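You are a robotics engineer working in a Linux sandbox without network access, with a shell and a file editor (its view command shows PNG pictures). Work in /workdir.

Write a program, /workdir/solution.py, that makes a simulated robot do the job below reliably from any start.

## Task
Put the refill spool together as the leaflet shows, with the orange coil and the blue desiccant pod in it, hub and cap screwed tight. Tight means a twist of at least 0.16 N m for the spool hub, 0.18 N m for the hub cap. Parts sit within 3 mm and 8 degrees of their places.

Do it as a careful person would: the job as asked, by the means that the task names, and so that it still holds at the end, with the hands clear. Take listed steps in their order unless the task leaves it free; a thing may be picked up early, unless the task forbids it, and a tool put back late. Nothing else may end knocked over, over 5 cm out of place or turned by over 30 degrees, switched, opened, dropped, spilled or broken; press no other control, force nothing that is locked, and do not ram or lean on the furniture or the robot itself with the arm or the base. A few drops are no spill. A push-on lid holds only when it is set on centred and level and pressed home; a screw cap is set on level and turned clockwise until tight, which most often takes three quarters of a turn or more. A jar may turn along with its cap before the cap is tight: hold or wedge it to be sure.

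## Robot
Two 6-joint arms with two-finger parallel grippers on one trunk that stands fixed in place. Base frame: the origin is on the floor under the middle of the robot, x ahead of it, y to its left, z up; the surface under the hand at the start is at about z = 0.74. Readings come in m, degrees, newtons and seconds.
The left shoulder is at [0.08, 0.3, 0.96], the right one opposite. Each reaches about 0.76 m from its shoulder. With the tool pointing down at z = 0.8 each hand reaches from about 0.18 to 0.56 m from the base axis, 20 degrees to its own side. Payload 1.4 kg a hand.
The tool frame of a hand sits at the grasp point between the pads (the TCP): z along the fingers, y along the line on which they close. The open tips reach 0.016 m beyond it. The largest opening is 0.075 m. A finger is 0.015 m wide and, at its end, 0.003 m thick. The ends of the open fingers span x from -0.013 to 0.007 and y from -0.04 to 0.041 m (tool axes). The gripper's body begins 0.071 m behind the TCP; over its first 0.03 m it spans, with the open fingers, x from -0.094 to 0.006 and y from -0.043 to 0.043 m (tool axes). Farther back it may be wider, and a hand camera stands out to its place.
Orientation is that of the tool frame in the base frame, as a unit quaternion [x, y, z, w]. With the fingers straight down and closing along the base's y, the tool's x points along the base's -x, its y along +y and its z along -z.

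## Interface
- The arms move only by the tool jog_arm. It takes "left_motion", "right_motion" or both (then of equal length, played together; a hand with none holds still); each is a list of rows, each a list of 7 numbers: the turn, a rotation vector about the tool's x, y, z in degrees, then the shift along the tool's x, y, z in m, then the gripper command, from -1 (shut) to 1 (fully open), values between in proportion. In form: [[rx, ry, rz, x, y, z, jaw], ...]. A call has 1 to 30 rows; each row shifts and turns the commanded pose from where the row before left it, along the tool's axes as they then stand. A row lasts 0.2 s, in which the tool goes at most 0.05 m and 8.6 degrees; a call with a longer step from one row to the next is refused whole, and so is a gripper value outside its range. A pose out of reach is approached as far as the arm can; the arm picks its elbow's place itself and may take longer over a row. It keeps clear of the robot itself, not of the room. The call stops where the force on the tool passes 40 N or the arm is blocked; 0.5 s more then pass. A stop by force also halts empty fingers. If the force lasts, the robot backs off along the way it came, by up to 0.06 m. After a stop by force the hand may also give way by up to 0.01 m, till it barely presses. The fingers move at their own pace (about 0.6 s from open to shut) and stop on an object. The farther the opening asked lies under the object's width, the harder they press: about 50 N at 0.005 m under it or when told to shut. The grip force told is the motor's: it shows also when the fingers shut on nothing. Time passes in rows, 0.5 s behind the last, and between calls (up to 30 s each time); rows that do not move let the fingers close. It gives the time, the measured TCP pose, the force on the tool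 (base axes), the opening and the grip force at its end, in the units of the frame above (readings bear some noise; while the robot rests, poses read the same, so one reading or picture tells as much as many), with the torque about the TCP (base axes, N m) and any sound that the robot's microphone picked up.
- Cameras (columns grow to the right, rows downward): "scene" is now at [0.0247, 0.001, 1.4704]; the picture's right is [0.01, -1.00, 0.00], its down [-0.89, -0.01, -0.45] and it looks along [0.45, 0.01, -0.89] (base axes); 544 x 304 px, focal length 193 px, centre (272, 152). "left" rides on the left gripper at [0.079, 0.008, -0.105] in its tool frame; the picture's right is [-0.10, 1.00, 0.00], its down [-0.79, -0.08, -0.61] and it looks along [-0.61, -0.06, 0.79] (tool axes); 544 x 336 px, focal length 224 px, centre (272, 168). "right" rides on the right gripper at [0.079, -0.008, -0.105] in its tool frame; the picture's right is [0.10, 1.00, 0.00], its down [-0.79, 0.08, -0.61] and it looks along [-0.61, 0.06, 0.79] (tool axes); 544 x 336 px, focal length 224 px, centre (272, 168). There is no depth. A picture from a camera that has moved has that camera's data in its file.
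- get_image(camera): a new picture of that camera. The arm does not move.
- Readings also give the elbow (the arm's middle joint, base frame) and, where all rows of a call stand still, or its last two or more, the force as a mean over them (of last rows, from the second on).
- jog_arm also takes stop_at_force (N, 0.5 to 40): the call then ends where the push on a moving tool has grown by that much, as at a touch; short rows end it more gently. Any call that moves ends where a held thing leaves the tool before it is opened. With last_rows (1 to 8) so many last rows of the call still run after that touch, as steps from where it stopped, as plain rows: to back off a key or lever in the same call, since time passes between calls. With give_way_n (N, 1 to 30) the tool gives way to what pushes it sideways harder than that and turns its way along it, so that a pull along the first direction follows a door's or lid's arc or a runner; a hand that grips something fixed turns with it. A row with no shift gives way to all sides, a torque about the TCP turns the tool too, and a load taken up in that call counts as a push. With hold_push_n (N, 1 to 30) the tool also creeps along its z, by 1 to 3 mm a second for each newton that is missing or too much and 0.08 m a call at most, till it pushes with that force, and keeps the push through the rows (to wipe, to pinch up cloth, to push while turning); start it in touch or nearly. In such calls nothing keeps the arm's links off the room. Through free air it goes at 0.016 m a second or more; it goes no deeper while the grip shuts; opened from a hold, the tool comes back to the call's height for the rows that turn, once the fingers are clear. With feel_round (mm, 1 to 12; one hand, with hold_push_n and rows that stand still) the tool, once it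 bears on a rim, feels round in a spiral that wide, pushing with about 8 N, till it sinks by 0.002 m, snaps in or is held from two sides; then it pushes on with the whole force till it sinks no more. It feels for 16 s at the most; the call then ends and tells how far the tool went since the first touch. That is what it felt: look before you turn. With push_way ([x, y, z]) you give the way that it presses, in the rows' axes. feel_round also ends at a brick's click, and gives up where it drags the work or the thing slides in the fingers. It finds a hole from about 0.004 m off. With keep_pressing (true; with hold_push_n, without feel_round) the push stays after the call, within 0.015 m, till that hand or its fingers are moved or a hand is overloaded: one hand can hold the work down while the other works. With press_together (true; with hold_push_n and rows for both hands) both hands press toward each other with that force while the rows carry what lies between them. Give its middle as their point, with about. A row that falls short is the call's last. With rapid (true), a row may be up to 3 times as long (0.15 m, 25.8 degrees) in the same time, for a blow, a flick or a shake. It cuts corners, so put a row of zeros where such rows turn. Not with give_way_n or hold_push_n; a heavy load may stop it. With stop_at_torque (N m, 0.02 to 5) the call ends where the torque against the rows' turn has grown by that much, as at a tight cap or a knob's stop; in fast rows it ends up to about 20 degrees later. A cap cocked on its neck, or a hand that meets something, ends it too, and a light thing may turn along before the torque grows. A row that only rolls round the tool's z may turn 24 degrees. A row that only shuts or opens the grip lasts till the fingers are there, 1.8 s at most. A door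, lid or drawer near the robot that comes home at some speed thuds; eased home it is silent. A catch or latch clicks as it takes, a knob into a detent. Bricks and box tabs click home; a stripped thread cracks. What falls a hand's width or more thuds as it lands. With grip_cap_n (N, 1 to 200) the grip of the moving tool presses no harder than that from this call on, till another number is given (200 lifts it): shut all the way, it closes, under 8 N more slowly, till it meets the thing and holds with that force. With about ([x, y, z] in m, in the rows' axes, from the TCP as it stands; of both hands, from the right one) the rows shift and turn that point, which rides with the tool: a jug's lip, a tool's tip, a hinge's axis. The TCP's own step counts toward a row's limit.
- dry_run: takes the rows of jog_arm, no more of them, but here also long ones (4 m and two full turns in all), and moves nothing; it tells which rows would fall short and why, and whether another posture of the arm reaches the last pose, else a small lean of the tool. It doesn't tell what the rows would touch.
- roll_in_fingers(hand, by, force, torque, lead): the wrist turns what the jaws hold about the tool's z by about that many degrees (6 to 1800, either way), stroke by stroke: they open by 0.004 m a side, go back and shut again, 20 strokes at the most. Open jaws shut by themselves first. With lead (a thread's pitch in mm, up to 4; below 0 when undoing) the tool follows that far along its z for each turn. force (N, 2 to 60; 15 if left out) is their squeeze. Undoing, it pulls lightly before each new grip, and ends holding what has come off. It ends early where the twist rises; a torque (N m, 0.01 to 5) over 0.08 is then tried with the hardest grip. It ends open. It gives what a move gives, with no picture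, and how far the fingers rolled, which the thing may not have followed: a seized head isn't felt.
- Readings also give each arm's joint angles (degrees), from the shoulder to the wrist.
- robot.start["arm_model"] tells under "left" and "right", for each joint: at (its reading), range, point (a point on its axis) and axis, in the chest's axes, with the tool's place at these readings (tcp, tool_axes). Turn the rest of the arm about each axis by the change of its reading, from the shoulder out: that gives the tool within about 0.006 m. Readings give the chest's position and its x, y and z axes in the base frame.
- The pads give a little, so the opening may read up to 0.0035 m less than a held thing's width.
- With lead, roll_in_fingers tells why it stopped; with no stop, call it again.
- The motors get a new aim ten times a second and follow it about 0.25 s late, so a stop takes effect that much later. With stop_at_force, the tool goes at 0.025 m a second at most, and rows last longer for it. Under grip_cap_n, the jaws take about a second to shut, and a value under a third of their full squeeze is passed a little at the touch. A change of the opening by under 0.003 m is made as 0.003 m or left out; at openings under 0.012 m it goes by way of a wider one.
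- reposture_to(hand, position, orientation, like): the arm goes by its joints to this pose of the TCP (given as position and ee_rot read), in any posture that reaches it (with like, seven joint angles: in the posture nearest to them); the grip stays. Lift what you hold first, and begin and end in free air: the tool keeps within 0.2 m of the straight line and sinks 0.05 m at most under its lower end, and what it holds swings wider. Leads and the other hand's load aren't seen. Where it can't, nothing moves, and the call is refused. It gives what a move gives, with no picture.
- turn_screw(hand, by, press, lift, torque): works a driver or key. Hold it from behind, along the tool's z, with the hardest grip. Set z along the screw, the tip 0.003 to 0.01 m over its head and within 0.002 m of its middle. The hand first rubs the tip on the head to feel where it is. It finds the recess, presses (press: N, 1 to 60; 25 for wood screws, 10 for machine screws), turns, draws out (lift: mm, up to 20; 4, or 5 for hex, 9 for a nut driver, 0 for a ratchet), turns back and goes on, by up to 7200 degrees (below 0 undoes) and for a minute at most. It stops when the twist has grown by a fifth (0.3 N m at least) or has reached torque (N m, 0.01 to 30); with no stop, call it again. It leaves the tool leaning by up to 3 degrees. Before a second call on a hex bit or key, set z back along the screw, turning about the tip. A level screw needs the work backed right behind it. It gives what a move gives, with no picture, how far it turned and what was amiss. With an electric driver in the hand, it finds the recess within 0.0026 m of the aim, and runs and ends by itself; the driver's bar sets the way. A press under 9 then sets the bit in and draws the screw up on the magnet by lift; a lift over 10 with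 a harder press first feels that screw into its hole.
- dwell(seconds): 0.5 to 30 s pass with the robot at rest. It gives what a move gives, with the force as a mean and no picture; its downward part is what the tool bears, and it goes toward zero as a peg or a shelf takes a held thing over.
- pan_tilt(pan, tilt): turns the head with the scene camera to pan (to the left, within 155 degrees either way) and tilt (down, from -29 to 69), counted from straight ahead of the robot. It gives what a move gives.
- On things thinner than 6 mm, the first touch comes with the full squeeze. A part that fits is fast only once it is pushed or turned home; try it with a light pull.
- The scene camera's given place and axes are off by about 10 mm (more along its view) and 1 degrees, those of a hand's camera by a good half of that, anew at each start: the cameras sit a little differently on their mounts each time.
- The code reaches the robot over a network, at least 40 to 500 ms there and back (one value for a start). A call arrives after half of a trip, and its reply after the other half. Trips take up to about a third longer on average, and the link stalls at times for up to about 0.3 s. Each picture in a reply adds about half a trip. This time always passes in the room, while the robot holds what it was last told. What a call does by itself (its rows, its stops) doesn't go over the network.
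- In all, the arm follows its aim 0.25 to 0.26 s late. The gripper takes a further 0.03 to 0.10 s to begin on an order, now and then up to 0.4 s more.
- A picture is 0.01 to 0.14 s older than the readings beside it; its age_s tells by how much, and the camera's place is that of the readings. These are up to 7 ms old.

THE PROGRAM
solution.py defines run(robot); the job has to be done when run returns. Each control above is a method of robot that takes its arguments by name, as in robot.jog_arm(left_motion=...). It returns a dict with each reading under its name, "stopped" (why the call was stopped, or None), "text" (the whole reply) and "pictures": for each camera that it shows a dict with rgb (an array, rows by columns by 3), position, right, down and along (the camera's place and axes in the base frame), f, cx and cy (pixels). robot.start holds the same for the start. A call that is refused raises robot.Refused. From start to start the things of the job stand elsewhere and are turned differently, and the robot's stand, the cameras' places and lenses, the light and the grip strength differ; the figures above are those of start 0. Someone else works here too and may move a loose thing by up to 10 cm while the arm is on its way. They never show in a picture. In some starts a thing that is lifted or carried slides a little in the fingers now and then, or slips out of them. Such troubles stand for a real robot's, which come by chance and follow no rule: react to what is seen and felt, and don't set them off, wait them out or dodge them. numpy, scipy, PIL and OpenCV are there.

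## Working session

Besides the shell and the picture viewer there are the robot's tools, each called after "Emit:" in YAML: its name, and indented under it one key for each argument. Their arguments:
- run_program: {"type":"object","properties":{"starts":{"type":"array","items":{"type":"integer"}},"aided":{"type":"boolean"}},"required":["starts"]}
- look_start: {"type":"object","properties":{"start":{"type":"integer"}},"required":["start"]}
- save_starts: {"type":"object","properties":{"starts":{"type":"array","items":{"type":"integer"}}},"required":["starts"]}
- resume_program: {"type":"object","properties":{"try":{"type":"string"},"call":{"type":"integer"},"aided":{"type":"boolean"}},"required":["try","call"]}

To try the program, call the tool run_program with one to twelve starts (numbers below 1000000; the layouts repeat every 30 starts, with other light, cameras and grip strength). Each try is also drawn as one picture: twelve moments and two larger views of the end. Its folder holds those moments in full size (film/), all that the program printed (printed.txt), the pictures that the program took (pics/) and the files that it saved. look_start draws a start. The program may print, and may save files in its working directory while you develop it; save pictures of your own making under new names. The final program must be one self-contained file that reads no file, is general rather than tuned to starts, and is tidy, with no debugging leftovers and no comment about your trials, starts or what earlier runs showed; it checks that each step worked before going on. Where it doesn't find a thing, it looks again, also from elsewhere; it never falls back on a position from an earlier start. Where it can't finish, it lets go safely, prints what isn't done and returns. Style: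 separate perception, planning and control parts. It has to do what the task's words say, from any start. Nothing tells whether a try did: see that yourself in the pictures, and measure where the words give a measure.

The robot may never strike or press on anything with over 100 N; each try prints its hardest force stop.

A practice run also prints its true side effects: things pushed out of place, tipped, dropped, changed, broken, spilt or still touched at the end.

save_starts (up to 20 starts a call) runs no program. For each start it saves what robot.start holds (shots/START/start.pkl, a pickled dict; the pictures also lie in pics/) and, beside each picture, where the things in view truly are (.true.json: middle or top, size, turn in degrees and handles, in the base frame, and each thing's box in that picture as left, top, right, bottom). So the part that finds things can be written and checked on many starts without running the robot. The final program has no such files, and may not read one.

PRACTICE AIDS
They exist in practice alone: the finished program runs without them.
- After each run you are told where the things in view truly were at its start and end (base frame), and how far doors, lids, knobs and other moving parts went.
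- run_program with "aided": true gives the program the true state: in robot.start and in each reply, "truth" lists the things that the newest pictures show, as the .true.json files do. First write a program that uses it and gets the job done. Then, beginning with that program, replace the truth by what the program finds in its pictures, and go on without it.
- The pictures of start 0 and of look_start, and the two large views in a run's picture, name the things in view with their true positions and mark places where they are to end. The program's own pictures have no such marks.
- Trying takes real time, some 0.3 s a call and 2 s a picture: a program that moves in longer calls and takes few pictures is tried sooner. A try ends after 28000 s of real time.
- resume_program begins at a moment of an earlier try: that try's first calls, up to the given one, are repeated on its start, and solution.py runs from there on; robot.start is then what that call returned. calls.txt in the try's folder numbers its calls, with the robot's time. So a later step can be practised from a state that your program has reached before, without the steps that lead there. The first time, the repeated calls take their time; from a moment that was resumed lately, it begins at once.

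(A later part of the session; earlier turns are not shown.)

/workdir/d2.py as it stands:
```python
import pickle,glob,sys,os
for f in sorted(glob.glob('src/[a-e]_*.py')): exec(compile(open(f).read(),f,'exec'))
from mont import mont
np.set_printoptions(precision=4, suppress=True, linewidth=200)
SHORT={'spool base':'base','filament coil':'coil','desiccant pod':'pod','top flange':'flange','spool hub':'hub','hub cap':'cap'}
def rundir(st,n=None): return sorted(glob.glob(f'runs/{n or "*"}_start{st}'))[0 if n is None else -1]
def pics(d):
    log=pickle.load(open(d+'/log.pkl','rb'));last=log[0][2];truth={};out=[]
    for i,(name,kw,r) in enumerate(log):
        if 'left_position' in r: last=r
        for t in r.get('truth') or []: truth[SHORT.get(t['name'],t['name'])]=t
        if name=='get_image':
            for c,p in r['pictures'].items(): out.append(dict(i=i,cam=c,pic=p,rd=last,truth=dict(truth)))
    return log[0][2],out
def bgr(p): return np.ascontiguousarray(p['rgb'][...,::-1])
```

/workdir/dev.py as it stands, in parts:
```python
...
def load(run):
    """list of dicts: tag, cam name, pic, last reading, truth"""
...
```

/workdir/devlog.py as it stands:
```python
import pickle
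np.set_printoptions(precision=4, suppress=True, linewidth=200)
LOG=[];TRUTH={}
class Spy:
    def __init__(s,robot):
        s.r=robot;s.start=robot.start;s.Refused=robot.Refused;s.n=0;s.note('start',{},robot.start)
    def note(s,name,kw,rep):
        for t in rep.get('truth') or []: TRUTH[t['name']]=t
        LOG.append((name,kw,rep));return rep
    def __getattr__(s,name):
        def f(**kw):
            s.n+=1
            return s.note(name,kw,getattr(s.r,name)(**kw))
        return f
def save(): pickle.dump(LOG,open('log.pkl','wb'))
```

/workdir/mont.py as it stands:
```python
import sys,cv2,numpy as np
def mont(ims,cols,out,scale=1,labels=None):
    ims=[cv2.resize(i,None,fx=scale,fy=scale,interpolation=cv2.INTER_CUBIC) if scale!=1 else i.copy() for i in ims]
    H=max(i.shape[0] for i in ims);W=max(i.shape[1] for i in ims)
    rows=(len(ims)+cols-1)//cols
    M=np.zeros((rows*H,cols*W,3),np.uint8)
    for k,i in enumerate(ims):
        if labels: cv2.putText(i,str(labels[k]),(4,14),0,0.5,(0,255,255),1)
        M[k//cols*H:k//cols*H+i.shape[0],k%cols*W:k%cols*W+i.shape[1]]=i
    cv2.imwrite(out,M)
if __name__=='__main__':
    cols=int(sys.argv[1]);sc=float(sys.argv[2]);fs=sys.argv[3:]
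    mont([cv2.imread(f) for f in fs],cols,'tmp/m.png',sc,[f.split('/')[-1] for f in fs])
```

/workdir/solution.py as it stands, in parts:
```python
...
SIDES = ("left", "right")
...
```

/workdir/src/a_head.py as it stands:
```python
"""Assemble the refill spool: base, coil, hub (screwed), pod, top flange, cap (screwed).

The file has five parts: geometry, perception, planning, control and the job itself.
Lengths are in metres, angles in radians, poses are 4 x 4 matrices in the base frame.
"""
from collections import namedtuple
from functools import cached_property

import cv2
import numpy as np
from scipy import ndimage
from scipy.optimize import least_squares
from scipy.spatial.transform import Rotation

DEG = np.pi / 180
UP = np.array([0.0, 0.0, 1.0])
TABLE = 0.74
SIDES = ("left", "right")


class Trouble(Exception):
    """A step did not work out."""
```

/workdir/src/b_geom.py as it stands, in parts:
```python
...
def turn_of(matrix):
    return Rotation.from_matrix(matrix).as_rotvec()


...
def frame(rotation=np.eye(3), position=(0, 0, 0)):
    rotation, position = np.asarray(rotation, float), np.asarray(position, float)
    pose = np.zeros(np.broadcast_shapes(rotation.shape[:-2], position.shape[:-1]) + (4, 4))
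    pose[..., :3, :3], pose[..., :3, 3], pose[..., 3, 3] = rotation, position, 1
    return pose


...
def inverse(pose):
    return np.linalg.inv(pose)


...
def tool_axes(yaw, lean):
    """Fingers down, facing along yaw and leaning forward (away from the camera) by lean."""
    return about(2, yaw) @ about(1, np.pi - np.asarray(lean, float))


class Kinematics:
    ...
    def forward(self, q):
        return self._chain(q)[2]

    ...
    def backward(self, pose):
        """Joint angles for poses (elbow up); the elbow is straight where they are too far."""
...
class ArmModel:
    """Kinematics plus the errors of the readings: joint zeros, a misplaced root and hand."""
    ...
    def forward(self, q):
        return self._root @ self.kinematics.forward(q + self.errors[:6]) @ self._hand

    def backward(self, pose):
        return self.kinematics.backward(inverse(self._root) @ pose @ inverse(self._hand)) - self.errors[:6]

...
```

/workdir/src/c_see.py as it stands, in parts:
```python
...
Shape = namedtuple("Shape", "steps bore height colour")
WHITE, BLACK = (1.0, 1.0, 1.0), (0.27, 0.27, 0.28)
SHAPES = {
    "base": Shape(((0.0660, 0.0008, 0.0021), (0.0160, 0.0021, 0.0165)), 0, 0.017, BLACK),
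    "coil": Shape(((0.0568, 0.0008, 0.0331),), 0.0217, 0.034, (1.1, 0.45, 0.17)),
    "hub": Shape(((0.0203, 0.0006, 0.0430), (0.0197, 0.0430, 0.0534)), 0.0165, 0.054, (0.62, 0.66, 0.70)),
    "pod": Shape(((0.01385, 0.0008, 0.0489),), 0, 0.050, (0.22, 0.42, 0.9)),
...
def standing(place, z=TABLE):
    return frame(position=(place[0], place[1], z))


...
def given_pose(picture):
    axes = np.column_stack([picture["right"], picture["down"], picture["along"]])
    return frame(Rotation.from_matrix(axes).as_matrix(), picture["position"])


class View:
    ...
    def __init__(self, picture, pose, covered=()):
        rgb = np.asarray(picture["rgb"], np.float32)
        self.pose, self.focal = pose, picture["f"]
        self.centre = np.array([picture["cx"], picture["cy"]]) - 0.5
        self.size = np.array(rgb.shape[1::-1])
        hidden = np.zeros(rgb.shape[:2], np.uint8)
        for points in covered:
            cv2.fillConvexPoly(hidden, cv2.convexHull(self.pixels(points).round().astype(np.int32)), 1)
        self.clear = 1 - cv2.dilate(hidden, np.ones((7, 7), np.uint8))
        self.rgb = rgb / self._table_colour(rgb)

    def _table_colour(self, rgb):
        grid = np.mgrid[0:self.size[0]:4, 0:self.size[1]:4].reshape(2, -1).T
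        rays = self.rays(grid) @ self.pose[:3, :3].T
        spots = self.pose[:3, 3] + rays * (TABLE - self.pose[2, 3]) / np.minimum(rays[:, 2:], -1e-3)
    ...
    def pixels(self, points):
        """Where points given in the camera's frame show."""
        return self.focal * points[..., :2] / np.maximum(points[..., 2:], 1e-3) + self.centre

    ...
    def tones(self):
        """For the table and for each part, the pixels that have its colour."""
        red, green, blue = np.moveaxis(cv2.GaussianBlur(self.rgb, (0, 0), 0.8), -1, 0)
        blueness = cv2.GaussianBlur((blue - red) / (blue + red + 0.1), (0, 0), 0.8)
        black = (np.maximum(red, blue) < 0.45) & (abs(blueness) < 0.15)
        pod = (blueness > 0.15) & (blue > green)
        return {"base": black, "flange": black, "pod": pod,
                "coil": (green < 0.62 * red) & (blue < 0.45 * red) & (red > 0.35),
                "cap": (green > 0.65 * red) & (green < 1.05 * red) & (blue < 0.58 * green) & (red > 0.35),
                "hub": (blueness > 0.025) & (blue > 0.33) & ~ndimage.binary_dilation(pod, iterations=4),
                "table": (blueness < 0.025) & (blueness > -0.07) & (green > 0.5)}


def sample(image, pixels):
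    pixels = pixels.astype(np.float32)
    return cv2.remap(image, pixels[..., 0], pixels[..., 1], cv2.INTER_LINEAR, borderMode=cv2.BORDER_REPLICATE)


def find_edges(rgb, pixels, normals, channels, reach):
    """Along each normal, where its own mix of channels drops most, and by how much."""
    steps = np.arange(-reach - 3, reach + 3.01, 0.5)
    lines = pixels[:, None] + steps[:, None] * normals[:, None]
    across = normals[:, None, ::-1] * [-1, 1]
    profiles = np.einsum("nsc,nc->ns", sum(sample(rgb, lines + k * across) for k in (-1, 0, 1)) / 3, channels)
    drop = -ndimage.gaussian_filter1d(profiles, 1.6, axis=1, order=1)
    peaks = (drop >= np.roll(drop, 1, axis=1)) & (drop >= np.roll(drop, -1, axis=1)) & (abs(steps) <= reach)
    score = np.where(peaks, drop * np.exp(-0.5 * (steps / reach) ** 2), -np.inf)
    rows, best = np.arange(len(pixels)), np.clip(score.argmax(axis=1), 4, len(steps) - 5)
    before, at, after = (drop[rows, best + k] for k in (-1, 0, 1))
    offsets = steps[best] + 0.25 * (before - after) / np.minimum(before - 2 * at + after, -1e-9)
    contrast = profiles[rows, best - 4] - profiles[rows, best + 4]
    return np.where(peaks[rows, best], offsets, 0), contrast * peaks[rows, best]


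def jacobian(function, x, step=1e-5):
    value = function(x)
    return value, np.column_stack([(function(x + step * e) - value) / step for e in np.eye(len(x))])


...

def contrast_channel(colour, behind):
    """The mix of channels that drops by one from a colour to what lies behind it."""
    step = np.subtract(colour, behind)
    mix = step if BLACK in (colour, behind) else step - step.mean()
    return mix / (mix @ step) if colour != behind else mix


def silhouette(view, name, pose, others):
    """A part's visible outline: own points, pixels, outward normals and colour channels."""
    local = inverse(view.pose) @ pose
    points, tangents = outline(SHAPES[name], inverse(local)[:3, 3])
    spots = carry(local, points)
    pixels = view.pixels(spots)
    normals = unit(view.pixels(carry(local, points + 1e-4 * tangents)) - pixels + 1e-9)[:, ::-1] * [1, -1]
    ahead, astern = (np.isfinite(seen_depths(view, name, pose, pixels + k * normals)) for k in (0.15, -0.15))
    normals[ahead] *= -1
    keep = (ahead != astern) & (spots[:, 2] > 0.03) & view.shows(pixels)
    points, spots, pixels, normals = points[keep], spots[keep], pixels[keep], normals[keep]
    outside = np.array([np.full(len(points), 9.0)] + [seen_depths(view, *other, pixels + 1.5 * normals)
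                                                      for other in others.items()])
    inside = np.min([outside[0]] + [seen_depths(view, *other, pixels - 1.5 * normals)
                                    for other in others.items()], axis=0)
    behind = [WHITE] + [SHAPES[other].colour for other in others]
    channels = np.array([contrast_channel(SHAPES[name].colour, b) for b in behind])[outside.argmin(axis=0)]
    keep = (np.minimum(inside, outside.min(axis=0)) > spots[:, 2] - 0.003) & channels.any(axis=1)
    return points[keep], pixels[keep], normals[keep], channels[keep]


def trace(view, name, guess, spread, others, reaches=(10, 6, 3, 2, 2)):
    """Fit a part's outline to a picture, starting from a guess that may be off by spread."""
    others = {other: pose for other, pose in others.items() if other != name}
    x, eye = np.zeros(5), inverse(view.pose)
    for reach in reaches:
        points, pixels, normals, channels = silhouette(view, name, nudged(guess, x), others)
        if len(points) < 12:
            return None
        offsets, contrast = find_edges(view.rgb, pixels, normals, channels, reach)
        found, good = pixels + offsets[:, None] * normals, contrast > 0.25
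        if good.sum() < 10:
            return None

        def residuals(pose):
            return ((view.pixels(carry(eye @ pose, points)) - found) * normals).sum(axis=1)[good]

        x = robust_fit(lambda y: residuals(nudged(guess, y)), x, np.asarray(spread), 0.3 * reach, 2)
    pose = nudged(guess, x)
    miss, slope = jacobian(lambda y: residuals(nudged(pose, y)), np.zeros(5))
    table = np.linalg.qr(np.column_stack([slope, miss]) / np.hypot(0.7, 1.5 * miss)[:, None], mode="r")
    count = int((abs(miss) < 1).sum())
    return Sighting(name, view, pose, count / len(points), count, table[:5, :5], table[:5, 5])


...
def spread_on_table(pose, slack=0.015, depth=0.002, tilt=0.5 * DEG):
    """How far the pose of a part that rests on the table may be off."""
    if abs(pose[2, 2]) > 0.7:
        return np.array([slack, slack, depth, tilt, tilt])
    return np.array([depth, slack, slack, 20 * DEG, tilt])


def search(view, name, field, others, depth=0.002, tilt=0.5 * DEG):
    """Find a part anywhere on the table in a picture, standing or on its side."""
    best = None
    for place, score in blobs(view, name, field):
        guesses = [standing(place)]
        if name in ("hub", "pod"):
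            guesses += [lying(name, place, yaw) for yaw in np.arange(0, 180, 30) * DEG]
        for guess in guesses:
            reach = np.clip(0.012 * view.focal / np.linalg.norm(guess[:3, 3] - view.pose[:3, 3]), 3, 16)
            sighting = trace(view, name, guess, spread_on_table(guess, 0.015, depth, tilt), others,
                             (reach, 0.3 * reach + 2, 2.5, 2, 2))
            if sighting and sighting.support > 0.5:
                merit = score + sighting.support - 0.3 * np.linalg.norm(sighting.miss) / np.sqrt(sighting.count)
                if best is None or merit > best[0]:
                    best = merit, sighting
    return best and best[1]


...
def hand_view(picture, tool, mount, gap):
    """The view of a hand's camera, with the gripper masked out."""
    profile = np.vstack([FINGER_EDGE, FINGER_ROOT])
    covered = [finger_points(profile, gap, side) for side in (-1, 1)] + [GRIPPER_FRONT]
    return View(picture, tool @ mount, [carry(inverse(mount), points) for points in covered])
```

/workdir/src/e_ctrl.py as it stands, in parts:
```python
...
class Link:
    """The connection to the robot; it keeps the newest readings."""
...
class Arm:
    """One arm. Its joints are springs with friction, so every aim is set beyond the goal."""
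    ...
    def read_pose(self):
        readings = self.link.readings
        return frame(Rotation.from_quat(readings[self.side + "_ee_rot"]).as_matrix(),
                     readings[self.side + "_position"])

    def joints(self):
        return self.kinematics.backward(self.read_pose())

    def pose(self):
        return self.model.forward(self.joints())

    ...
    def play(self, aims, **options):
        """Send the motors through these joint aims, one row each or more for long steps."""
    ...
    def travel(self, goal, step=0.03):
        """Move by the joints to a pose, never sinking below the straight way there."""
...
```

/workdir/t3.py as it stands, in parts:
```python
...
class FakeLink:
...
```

View /workdir/tmp/m.png

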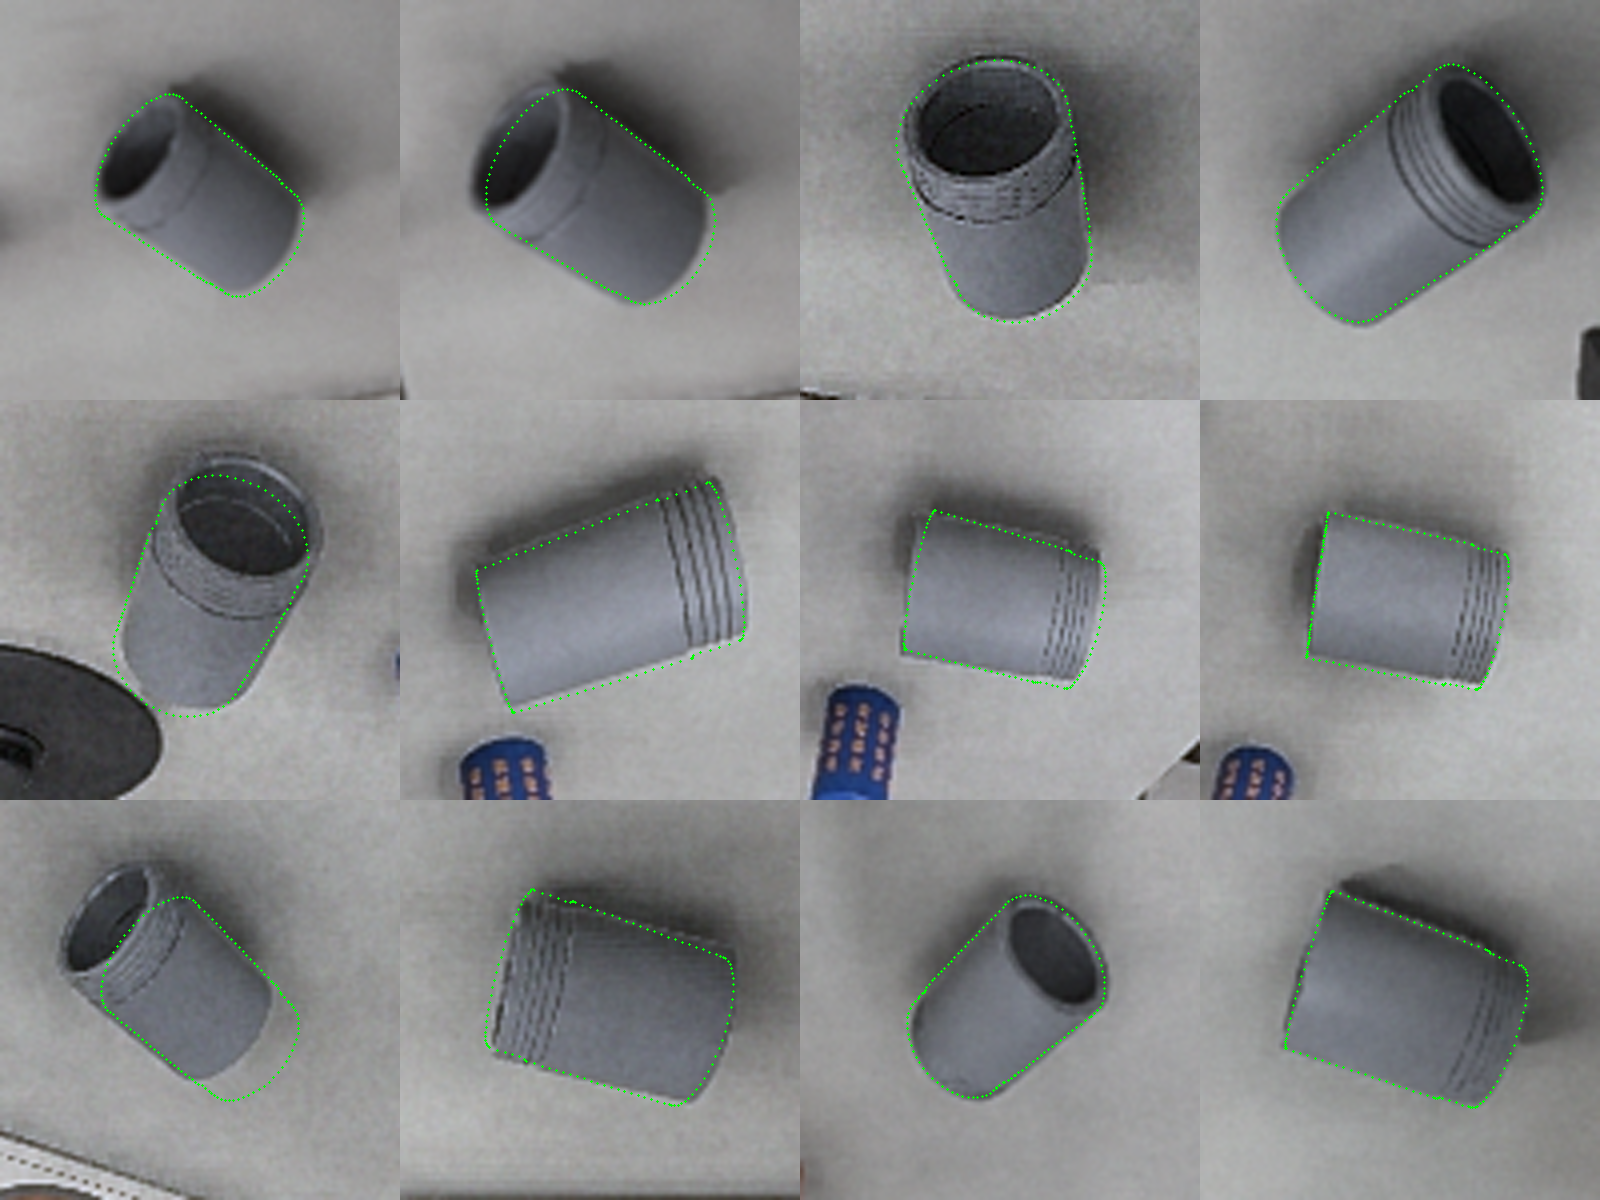

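```bash
cd /workdir && cat > t5.py <<'EOF'
from d2 import *
from t3 import FakeLink
for st in (30,31,36,41,55):
    s,P=pics(rundir(st));C=pickle.load(open(f'tmp/cal{st}.pkl','rb'));L=FakeLink(s);A={h:Arm(L,h) for h in SIDES}
    for h in SIDES: A[h].model=ArmModel(A[h].kinematics,C['errors'][h])
    o={n:standing(x) for n,x in C['spots'].items()};pr=[]
    for p in P[2:]:
        h=p['cam'];L.readings=p['rd'];v=hand_view(p['pic'],A[h].pose(),C['M'][h],.075)
        if h!='left': continue
        g=trace(v,'coil',o['coil'],spread_on_table(o['coil'],.003),{},(3,2,2))
        if not g or g.count<100: continue
        pts,px,nr,ch=silhouette(v,'coil',g.pose,{});k=pts[:,2]>.03
        pr.append(sample(v.rgb,px[k][:,None]+np.arange(-4,4.1,1)[:,None]*nr[k][:,None]))
    pr=np.median(np.vstack(pr),0)
    Y=pr@[.299,.587,.114];Cc=pr[:,0]-pr[:,2]
    print(st,'Y',((Y-Y[0])/(Y[-1]-Y[0])).round(2),'\n   C',((Cc-Cc[0])/(Cc[-1]-Cc[0])).round(2),pr[0].round(2))
EOF
python3 t5.py
```

```text
30 Y [ 0.   -0.01 -0.07 -0.04  0.48  0.85  0.93  0.95  1.  ] 
   C [-0.    0.02  0.07  0.25  0.56  0.8   0.94  0.99  1.  ] [1.18 0.61 0.32]
31 Y [ 0.   -0.01 -0.01  0.09  0.48  0.89  0.99  0.99  1.  ] 
   C [-0.    0.02  0.08  0.25  0.51  0.77  0.93  0.98  1.  ] [1.14 0.59 0.28]
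36 Y [ 0.    0.   -0.02  0.04  0.45  0.89  0.96  0.96  1.  ] 
   C [-0.    0.02  0.07  0.23  0.54  0.81  0.95  1.    1.  ] [1.18 0.56 0.23]
41 Y [ 0.   -0.   -0.03  0.04  0.49  0.98  1.02  1.    1.  ] 
   C [-0.    0.01  0.05  0.21  0.5   0.8   0.96  1.    1.  ] [1.08 0.52 0.24]
55 Y [ 0.   -0.01 -0.    0.1   0.54  1.01  1.03  1.04  1.  ] 
   C [-0.    0.01  0.07  0.22  0.5   0.79  0.95  1.    1.  ] [1.1  0.52 0.26]
```

```bash
cd /workdir && python3 - <<'EOF'
s=open('src/c_see.py').read()
s=s.replace('''        self.rgb = rgb / self._table_colour(rgb)
''','''        self.rgb = rgb / self._table_colour(rgb)
        red, _, blue = np.moveaxis(cv2.GaussianBlur(self.rgb, (0, 0), 1.0), -1, 0)
        self.blueness = (blue - red) / (blue + red + 0.1)
        self.layers = np.dstack([self.rgb, 2 * self.blueness])
''')
s=s.replace('''        blueness = cv2.GaussianBlur((blue - red) / (blue + red + 0.1), (0, 0), 0.8)
''','''        blueness = self.blueness
''')
i=s.index('def find_edges(');j=s.index('def jacobian(')
s=s[:i]+'''def find_edges(layers, pixels, normals, channels, reach):
    """Along each normal, where its own mix of layers drops most, and by how much.

    Colour is blurred more than brightness, so within a short reach any sharp change counts.
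    """
    steps = np.arange(-reach - 3, reach + 3.01, 0.5)
    lines = pixels[:, None] + steps[:, None] * normals[:, None]
    across = normals[:, None, ::-1] * [-1, 1]
    profiles = sum(sample(layers, lines + k * across) for k in (-1, 0, 1)) / 3
    change = ndimage.gaussian_filter1d(profiles, 1.4 if reach <= 2 else 2.4, axis=1, order=1)
    drop = np.linalg.norm(change, axis=2) if reach <= 2 else -np.einsum("nsc,nc->ns", change, channels)
    peaks = (drop >= np.roll(drop, 1, axis=1)) & (drop >= np.roll(drop, -1, axis=1)) & (abs(steps) <= reach)
    score = np.where(peaks, drop * np.exp(-0.5 * (steps / reach) ** 2), -np.inf)
    rows, best = np.arange(len(pixels)), np.clip(score.argmax(axis=1), 5, len(steps) - 6)
    before, at, after = (drop[rows, best + k] for k in (-1, 0, 1))
    offsets = steps[best] + 0.25 * (before - after) / np.minimum(before - 2 * at + after, -1e-9)
    contrast = ((profiles[rows, best - 5] - profiles[rows, best + 5]) * channels).sum(axis=1)
    return np.where(peaks[rows, best], offsets, 0), contrast * peaks[rows, best]


'''+s[j:]
i=s.index('def contrast_channel(');j=s.index('def silhouette(')
s=s[:i]+'''def contrast_channel(colour, behind):
    """The mix of a view's layers that drops by one from a colour to what lies behind it."""
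    if {colour, behind} == {GREY, WHITE}:
        return np.array([0, 0, 0, 9.0 if colour == GREY else -9.0])
    step = np.subtract(colour, behind)
    mix = step if BLACK in (colour, behind) else step - step.mean()
    return np.append(mix / max(mix @ step, 1e-9), 0)


'''+s[j:]
s=s.replace('WHITE, BLACK = (1.0, 1.0, 1.0), (0.27, 0.27, 0.28)','WHITE, GREY, BLACK = (1.0, 1.0, 1.0), (0.62, 0.66, 0.70), (0.27, 0.27, 0.28)')
s=s.replace('0.054, (0.62, 0.66, 0.70)),','0.054, GREY),').replace('(1.1, 0.45, 0.17)','(1.1, 0.52, 0.24)')
s=s.replace('find_edges(view.rgb,','find_edges(view.layers,')
s=s.replace('(reach, 0.3 * reach + 2, 2.5, 2, 2))','(reach, reach, 0.3 * reach + 2, 3, 2, 2))')
s=s.replace('"hub": (blueness > 0.025) & (blue > 0.33) &','"hub": (blueness > 0.025) & (blue > 0.25) &')
open('src/c_see.py','w').write(s)
EOF
python3 t4.py
```

```text
96 5
[[ -5.41 -24.63  -7.48   0.47   0.04   0.17]
 [ -3.09  -1.38  -2.13   0.73   0.07   0.39]
 [ -0.08   0.93   0.3    0.86   0.13   1.74]
 [  2.47   4.09   2.76   0.92   0.29   5.12]
 [ 14.46  15.03   3.89   0.97   1.07  10.66]]
30:-178,178,179,0 31:0,0 32:0,0 33:0,0,0,-1,0 34:-179,0 35:0,0 36:0,-1 37:-1,0,0,-1 38:0,-3 39:0,0 40:179,0,0,-1,0 41:0,1 42:0,-1 43:0,0,0,0 44:0,0 45:0,0 46:0,0 47:179,0,0 48:0,0,1,0 49:1,0,0,0 50:0,0 51:0,0,0,-1 52:0,-4 53:0,0,0 54:0,0 55:0,-179,179,179,-179 56:0,-1,0,0 57:0,0,0 58:0,0,0,0 59:-3,0,-1,0,0
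[1.  1.1 1.1 1.1 1.3 1.4 1.4 1.6 1.7 2.  2.  2.  2.3 2.3 2.5]
```

View /workdir/tmp/m.png

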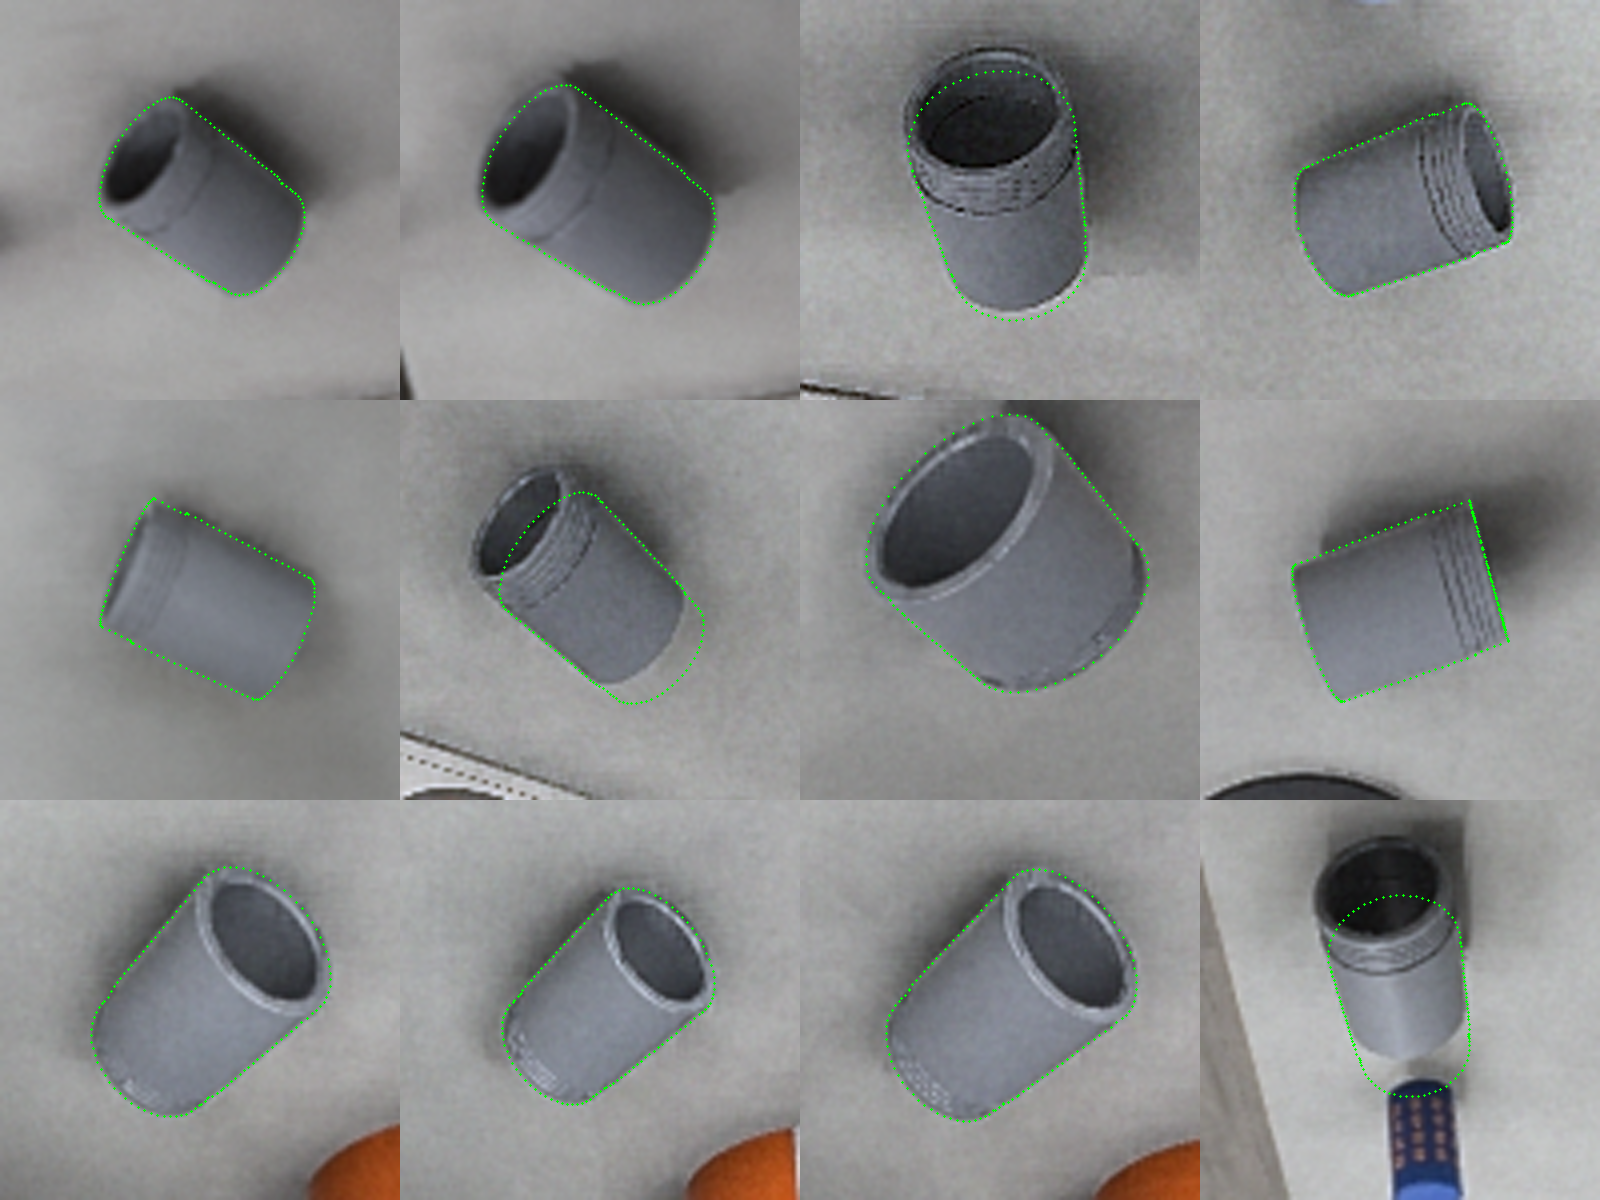

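```bash
cd /workdir && cat > exp6.py <<'EOF'
def run(robot):
    link=Link(Spy(robot));L=Arm(link,'left');D=[]
    def go(a,n,tag):
        L.play([a]*n);D.append((tag,link.readings['time'],a.copy(),L.joints()))
    try:
        for x,y in ((.42,.1),(.52,.2)):
            g=frame(tool_axes(-20*DEG,15*DEG),[x,y,.88]);L.travel(g)
            q=L.model.backward(g)
            for sg in (1,-1):
                a=L.joints()
                for k in range(16): a=a+sg*.15*DEG;go(a,1,'ramp')
                for k in range(5): go(a,2,'hold')
            for k in range(10):
                a=a+(1 if k%4<2 else -1)*np.array([1,2,2,1.5,1.5,1.5])*DEG;go(a,1,'step');go(a,1,'step+');go(a,1,'step+')
    finally:
        pickle.dump(D,open('D.pkl','wb'))
EOF
cat src/a_head.py src/b_geom.py src/e_ctrl.py devlog.py exp6.py > solution.py
```

```text
(no output)
```

Emit:
run_program:
  starts: [1,2]

```text
start 1: the program ran to its end; ended at 161 s after 146 calls; force stops 0; side effects: none; picture: runs/011_start1/film.png
truly, at the start (base frame, m): spool base middle [0.336, 0.128, 0.748], turned 176.0 degrees; filament coil middle [0.497, 0.165, 0.757], turned -78.0 degrees; desiccant pod middle [0.41, -0.136, 0.765], turned -91.0 degrees; top flange middle [0.436, -0.269, 0.746], turned -23.0 degrees; spool hub middle [0.335, 0.283, 0.76], turned -92.0 degrees; hub cap middle [0.311, -0.12, 0.75], turned 58.0 degrees
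truly, at the end (base frame, m): spool base middle [0.336, 0.128, 0.748], turned 176.0 degrees; filament coil middle [0.497, 0.165, 0.757], turned -78.0 degrees; desiccant pod middle [0.41, -0.136, 0.765], turned -91.0 degrees; top flange middle [0.436, -0.269, 0.746], turned -23.0 degrees; spool hub middle [0.335, 0.283, 0.76], turned -92.0 degrees; hub cap middle [0.311, -0.12, 0.75], turned 58.0 degrees; spool leaflet middle [0.688, -0.061, 0.873], turned -93.0 degrees

start 2: the program ran to its end; ended at 153 s after 146 calls; force stops 0; side effects: none; picture: runs/011_start2/film.png
truly, at the start (base frame, m): spool base middle [0.361, -0.034, 0.748], turned 4.0 degrees; filament coil middle [0.511, 0.081, 0.757], turned -94.0 degrees; desiccant pod middle [0.413, -0.339, 0.765], turned -167.0 degrees; top flange middle [0.494, -0.21, 0.746], turned -93.0 degrees; spool hub middle [0.421, 0.352, 0.76], turned 110.0 degrees; hub cap middle [0.323, -0.176, 0.75], turned -67.0 degrees
truly, at the end (base frame, m): spool base middle [0.361, -0.034, 0.748], turned 4.0 degrees; filament coil middle [0.511, 0.081, 0.757], turned -94.0 degrees; desiccant pod middle [0.413, -0.339, 0.765], turned -167.0 degrees; top flange middle [0.494, -0.21, 0.746], turned -93.0 degrees; spool hub middle [0.421, 0.352, 0.76], turned 110.0 degrees; hub cap middle [0.323, -0.176, 0.75], turned -67.0 degrees; spool leaflet middle [0.764, 0.062, 0.873], turned -96.0 degrees
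```

```bash
cd /workdir && cat > plot.py <<'EOF'
import cv2,numpy as np
def plot(series,w=560,h=260,title='',dots=True):
    im=np.full((h,w,3),255,np.uint8);X=np.concatenate([s[0] for s in series]);Y=np.concatenate([s[1] for s in series])
    x0,x1,y0,y1=X.min(),X.max()+1e-9,Y.min(),Y.max()+1e-9
    P=lambda x,y:np.c_[45+(np.asarray(x)-x0)/(x1-x0)*(w-55),h-20-(np.asarray(y)-y0)/(y1-y0)*(h-40)].astype(np.int32)
    for y in np.linspace(y0,y1,5):
        p=P([x0,x1],[y,y]);cv2.line(im,tuple(p[0]),tuple(p[1]),(225,225,225));cv2.putText(im,'%.3g'%y,(0,p[0,1]+4),0,.38,(0,0,0))
    for x in np.linspace(x0,x1,6): cv2.putText(im,'%.3g'%x,(P([x],[y0])[0,0]-14,h-4),0,.38,(0,0,0))
    for (x,y),c in zip(series,[(0,0,220),(220,0,0),(0,150,0),(0,140,220),(160,0,160),(100,100,100)]*3):
        p=P(x,y);cv2.polylines(im,[p],False,c,1,cv2.LINE_AA)
        if dots:
            for q in p: cv2.circle(im,tuple(q),2,c,-1)
    cv2.putText(im,title,(50,13),0,.45,(0,0,0));return im
EOF
python3 - <<'EOF'
from d2 import *
from plot import plot
D=pickle.load(open('runs/011_start1/D.pkl','rb'))[:72]
t=np.array([d[1] for d in D]);a=np.array([d[2] for d in D])/DEG;q=np.array([d[3] for d in D])/DEG
mont([plot([(t,a[:,j]-q[0,j]),(t,q[:,j]-q[0,j])],760,300,f'J{j+1}') for j in range(6)],2,'tmp/m.png')
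for r in ('011_start1','011_start2'):
    D=pickle.load(open(f'runs/{r}/D.pkl','rb'))
    for i in (15,20,36,41,87,92,108,113): print(((D[i][2]-D[i][3])/DEG).round(2),end=' ' if i%72 in(15,36) else '\n')
EOF
```

```text
[0.53 1.19 0.32 0.76 0.44 0.54] [0.3  1.05 0.38 0.61 0.43 0.54]
[-0.52 -1.53 -0.62 -0.97 -0.78 -0.77] [-0.37 -1.41 -0.47 -0.88 -0.79 -0.69]
[0.53 1.13 0.6  0.3  0.42 0.45] [0.43 1.06 0.46 0.28 0.54 0.31]
[-0.47 -1.79 -0.98 -1.02 -0.84 -0.61] [-0.32 -1.72 -0.75 -0.97 -0.87 -0.65]
[0.27 1.5  0.42 0.58 0.4  0.57] [0.14 1.18 0.42 0.24 0.28 0.55]
[-0.35 -1.45 -1.08 -0.74 -0.5  -0.61] [-0.34 -1.38 -0.92 -0.67 -0.34 -0.5 ]
[0.23 1.33 0.26 0.45 0.69 0.75] [0.2  1.26 0.13 0.42 0.59 0.79]
[-0.31 -1.8  -0.67 -0.73 -0.5  -0.58] [-0.25 -1.69 -0.56 -0.73 -0.51 -0.53]
```

View /workdir/tmp/m.png

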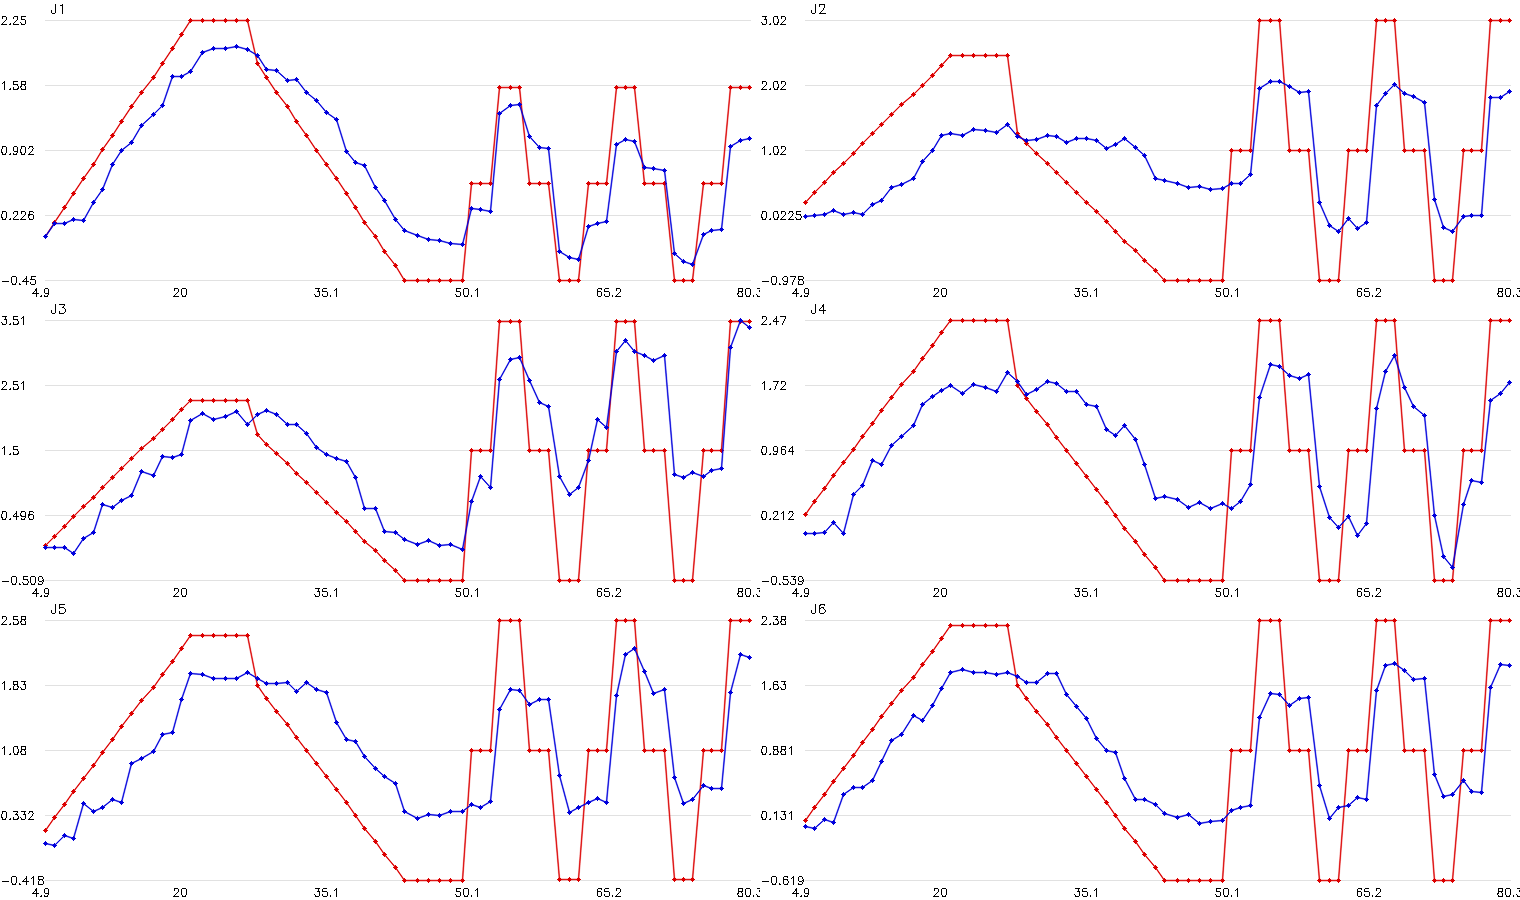

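```bash
cd /workdir && python3 - <<'EOF'
from d2 import *
from t3 import FakeLink
s,P=pics(rundir(31));log=pickle.load(open(rundir(31)+'/log.pkl','rb'))
L=FakeLink(s);R=Arm(L,'right');A=Arm(L,'left');ps=[]
for n,k,r in log[6:22]:
    if 'right_position' in r: L.readings=r;ps.append(np.r_[R.read_pose()[:3,3]*1000,turn_of(R.read_pose()[:3,:3]@tool_axes(-45*DEG,0).T)/DEG])
print(np.array(ps).round(2)[:6]);print(log[3][2]['right_ee_rot'],log[3][2]['right_position'])
for p in P[2:5]:
    L.readings=p['rd'];m=inverse(A.read_pose())@given_pose(p['pic']);print(m[:3,3]*1000,turn_of(m[:3,:3])/DEG,p['pic']['along'])
D=pickle.load(open('runs/011_start1/D.pkl','rb'))
for d in D[15:21]+D[36:42]:
    T=A.kinematics.forward(d[3]);print((T[:3,3]*1000).round(1),(turn_of(T[:3,:3]@tool_axes(-20*DEG,15*DEG).T)/DEG).round(2))
EOF
```

```text
[[ 248.8  -519.6   959.1     0.01    0.62    0.23]
 [ 248.9  -519.7   959.2     0.01    0.62    0.23]
 [ 248.9  -519.9   959.4    -0.04    0.51    0.18]
 [ 249.   -520.1   959.2    -0.04    0.51    0.18]
 [ 249.2  -520.1   959.2    -0.04    0.51    0.18]
 [ 249.2  -520.1   959.3    -0.04    0.51    0.18]]
[0.381, 0.925, -0.002, -0.005] [0.2487, -0.5194, 0.959]
[  78.7481    6.8539 -104.2329] [-28.3543 -31.3446  91.7426] [ 0.7575 -0.5294 -0.3821]
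[  79.7712    7.1711 -104.7652] [-28.3511 -31.2582  91.6751] [ 0.6534  0.3303 -0.6812]
[  79.5265    7.1213 -104.3999] [-28.2944 -31.2818  91.7288] [ 0.4026  0.2405 -0.8832]
[411.1 124.9 864. ] [3.33 3.66 4.22]
[411.5 126.1 863.7] [3.31 3.67 4.44]
[411.5 126.3 863.5] [3.33 3.78 4.44]
[411.4 126.4 863.4] [3.33 3.78 4.44]
[411.3 126.6 863.3] [3.33 3.78 4.44]
[411.3 126.6 863.3] [3.46 3.87 4.45]
[418.8 103.9 876.9] [0.51 0.92 0.64]
[419.  103.1 877.5] [0.39 0.83 0.52]
[419.1 102.9 877.7] [0.37 0.71 0.52]
[419.2 102.8 877.9] [0.38 0.71 0.41]
[419.4 102.5 878.2] [0.37 0.6  0.41]
[419.5 102.4 878.4] [0.37 0.6  0.41]
```

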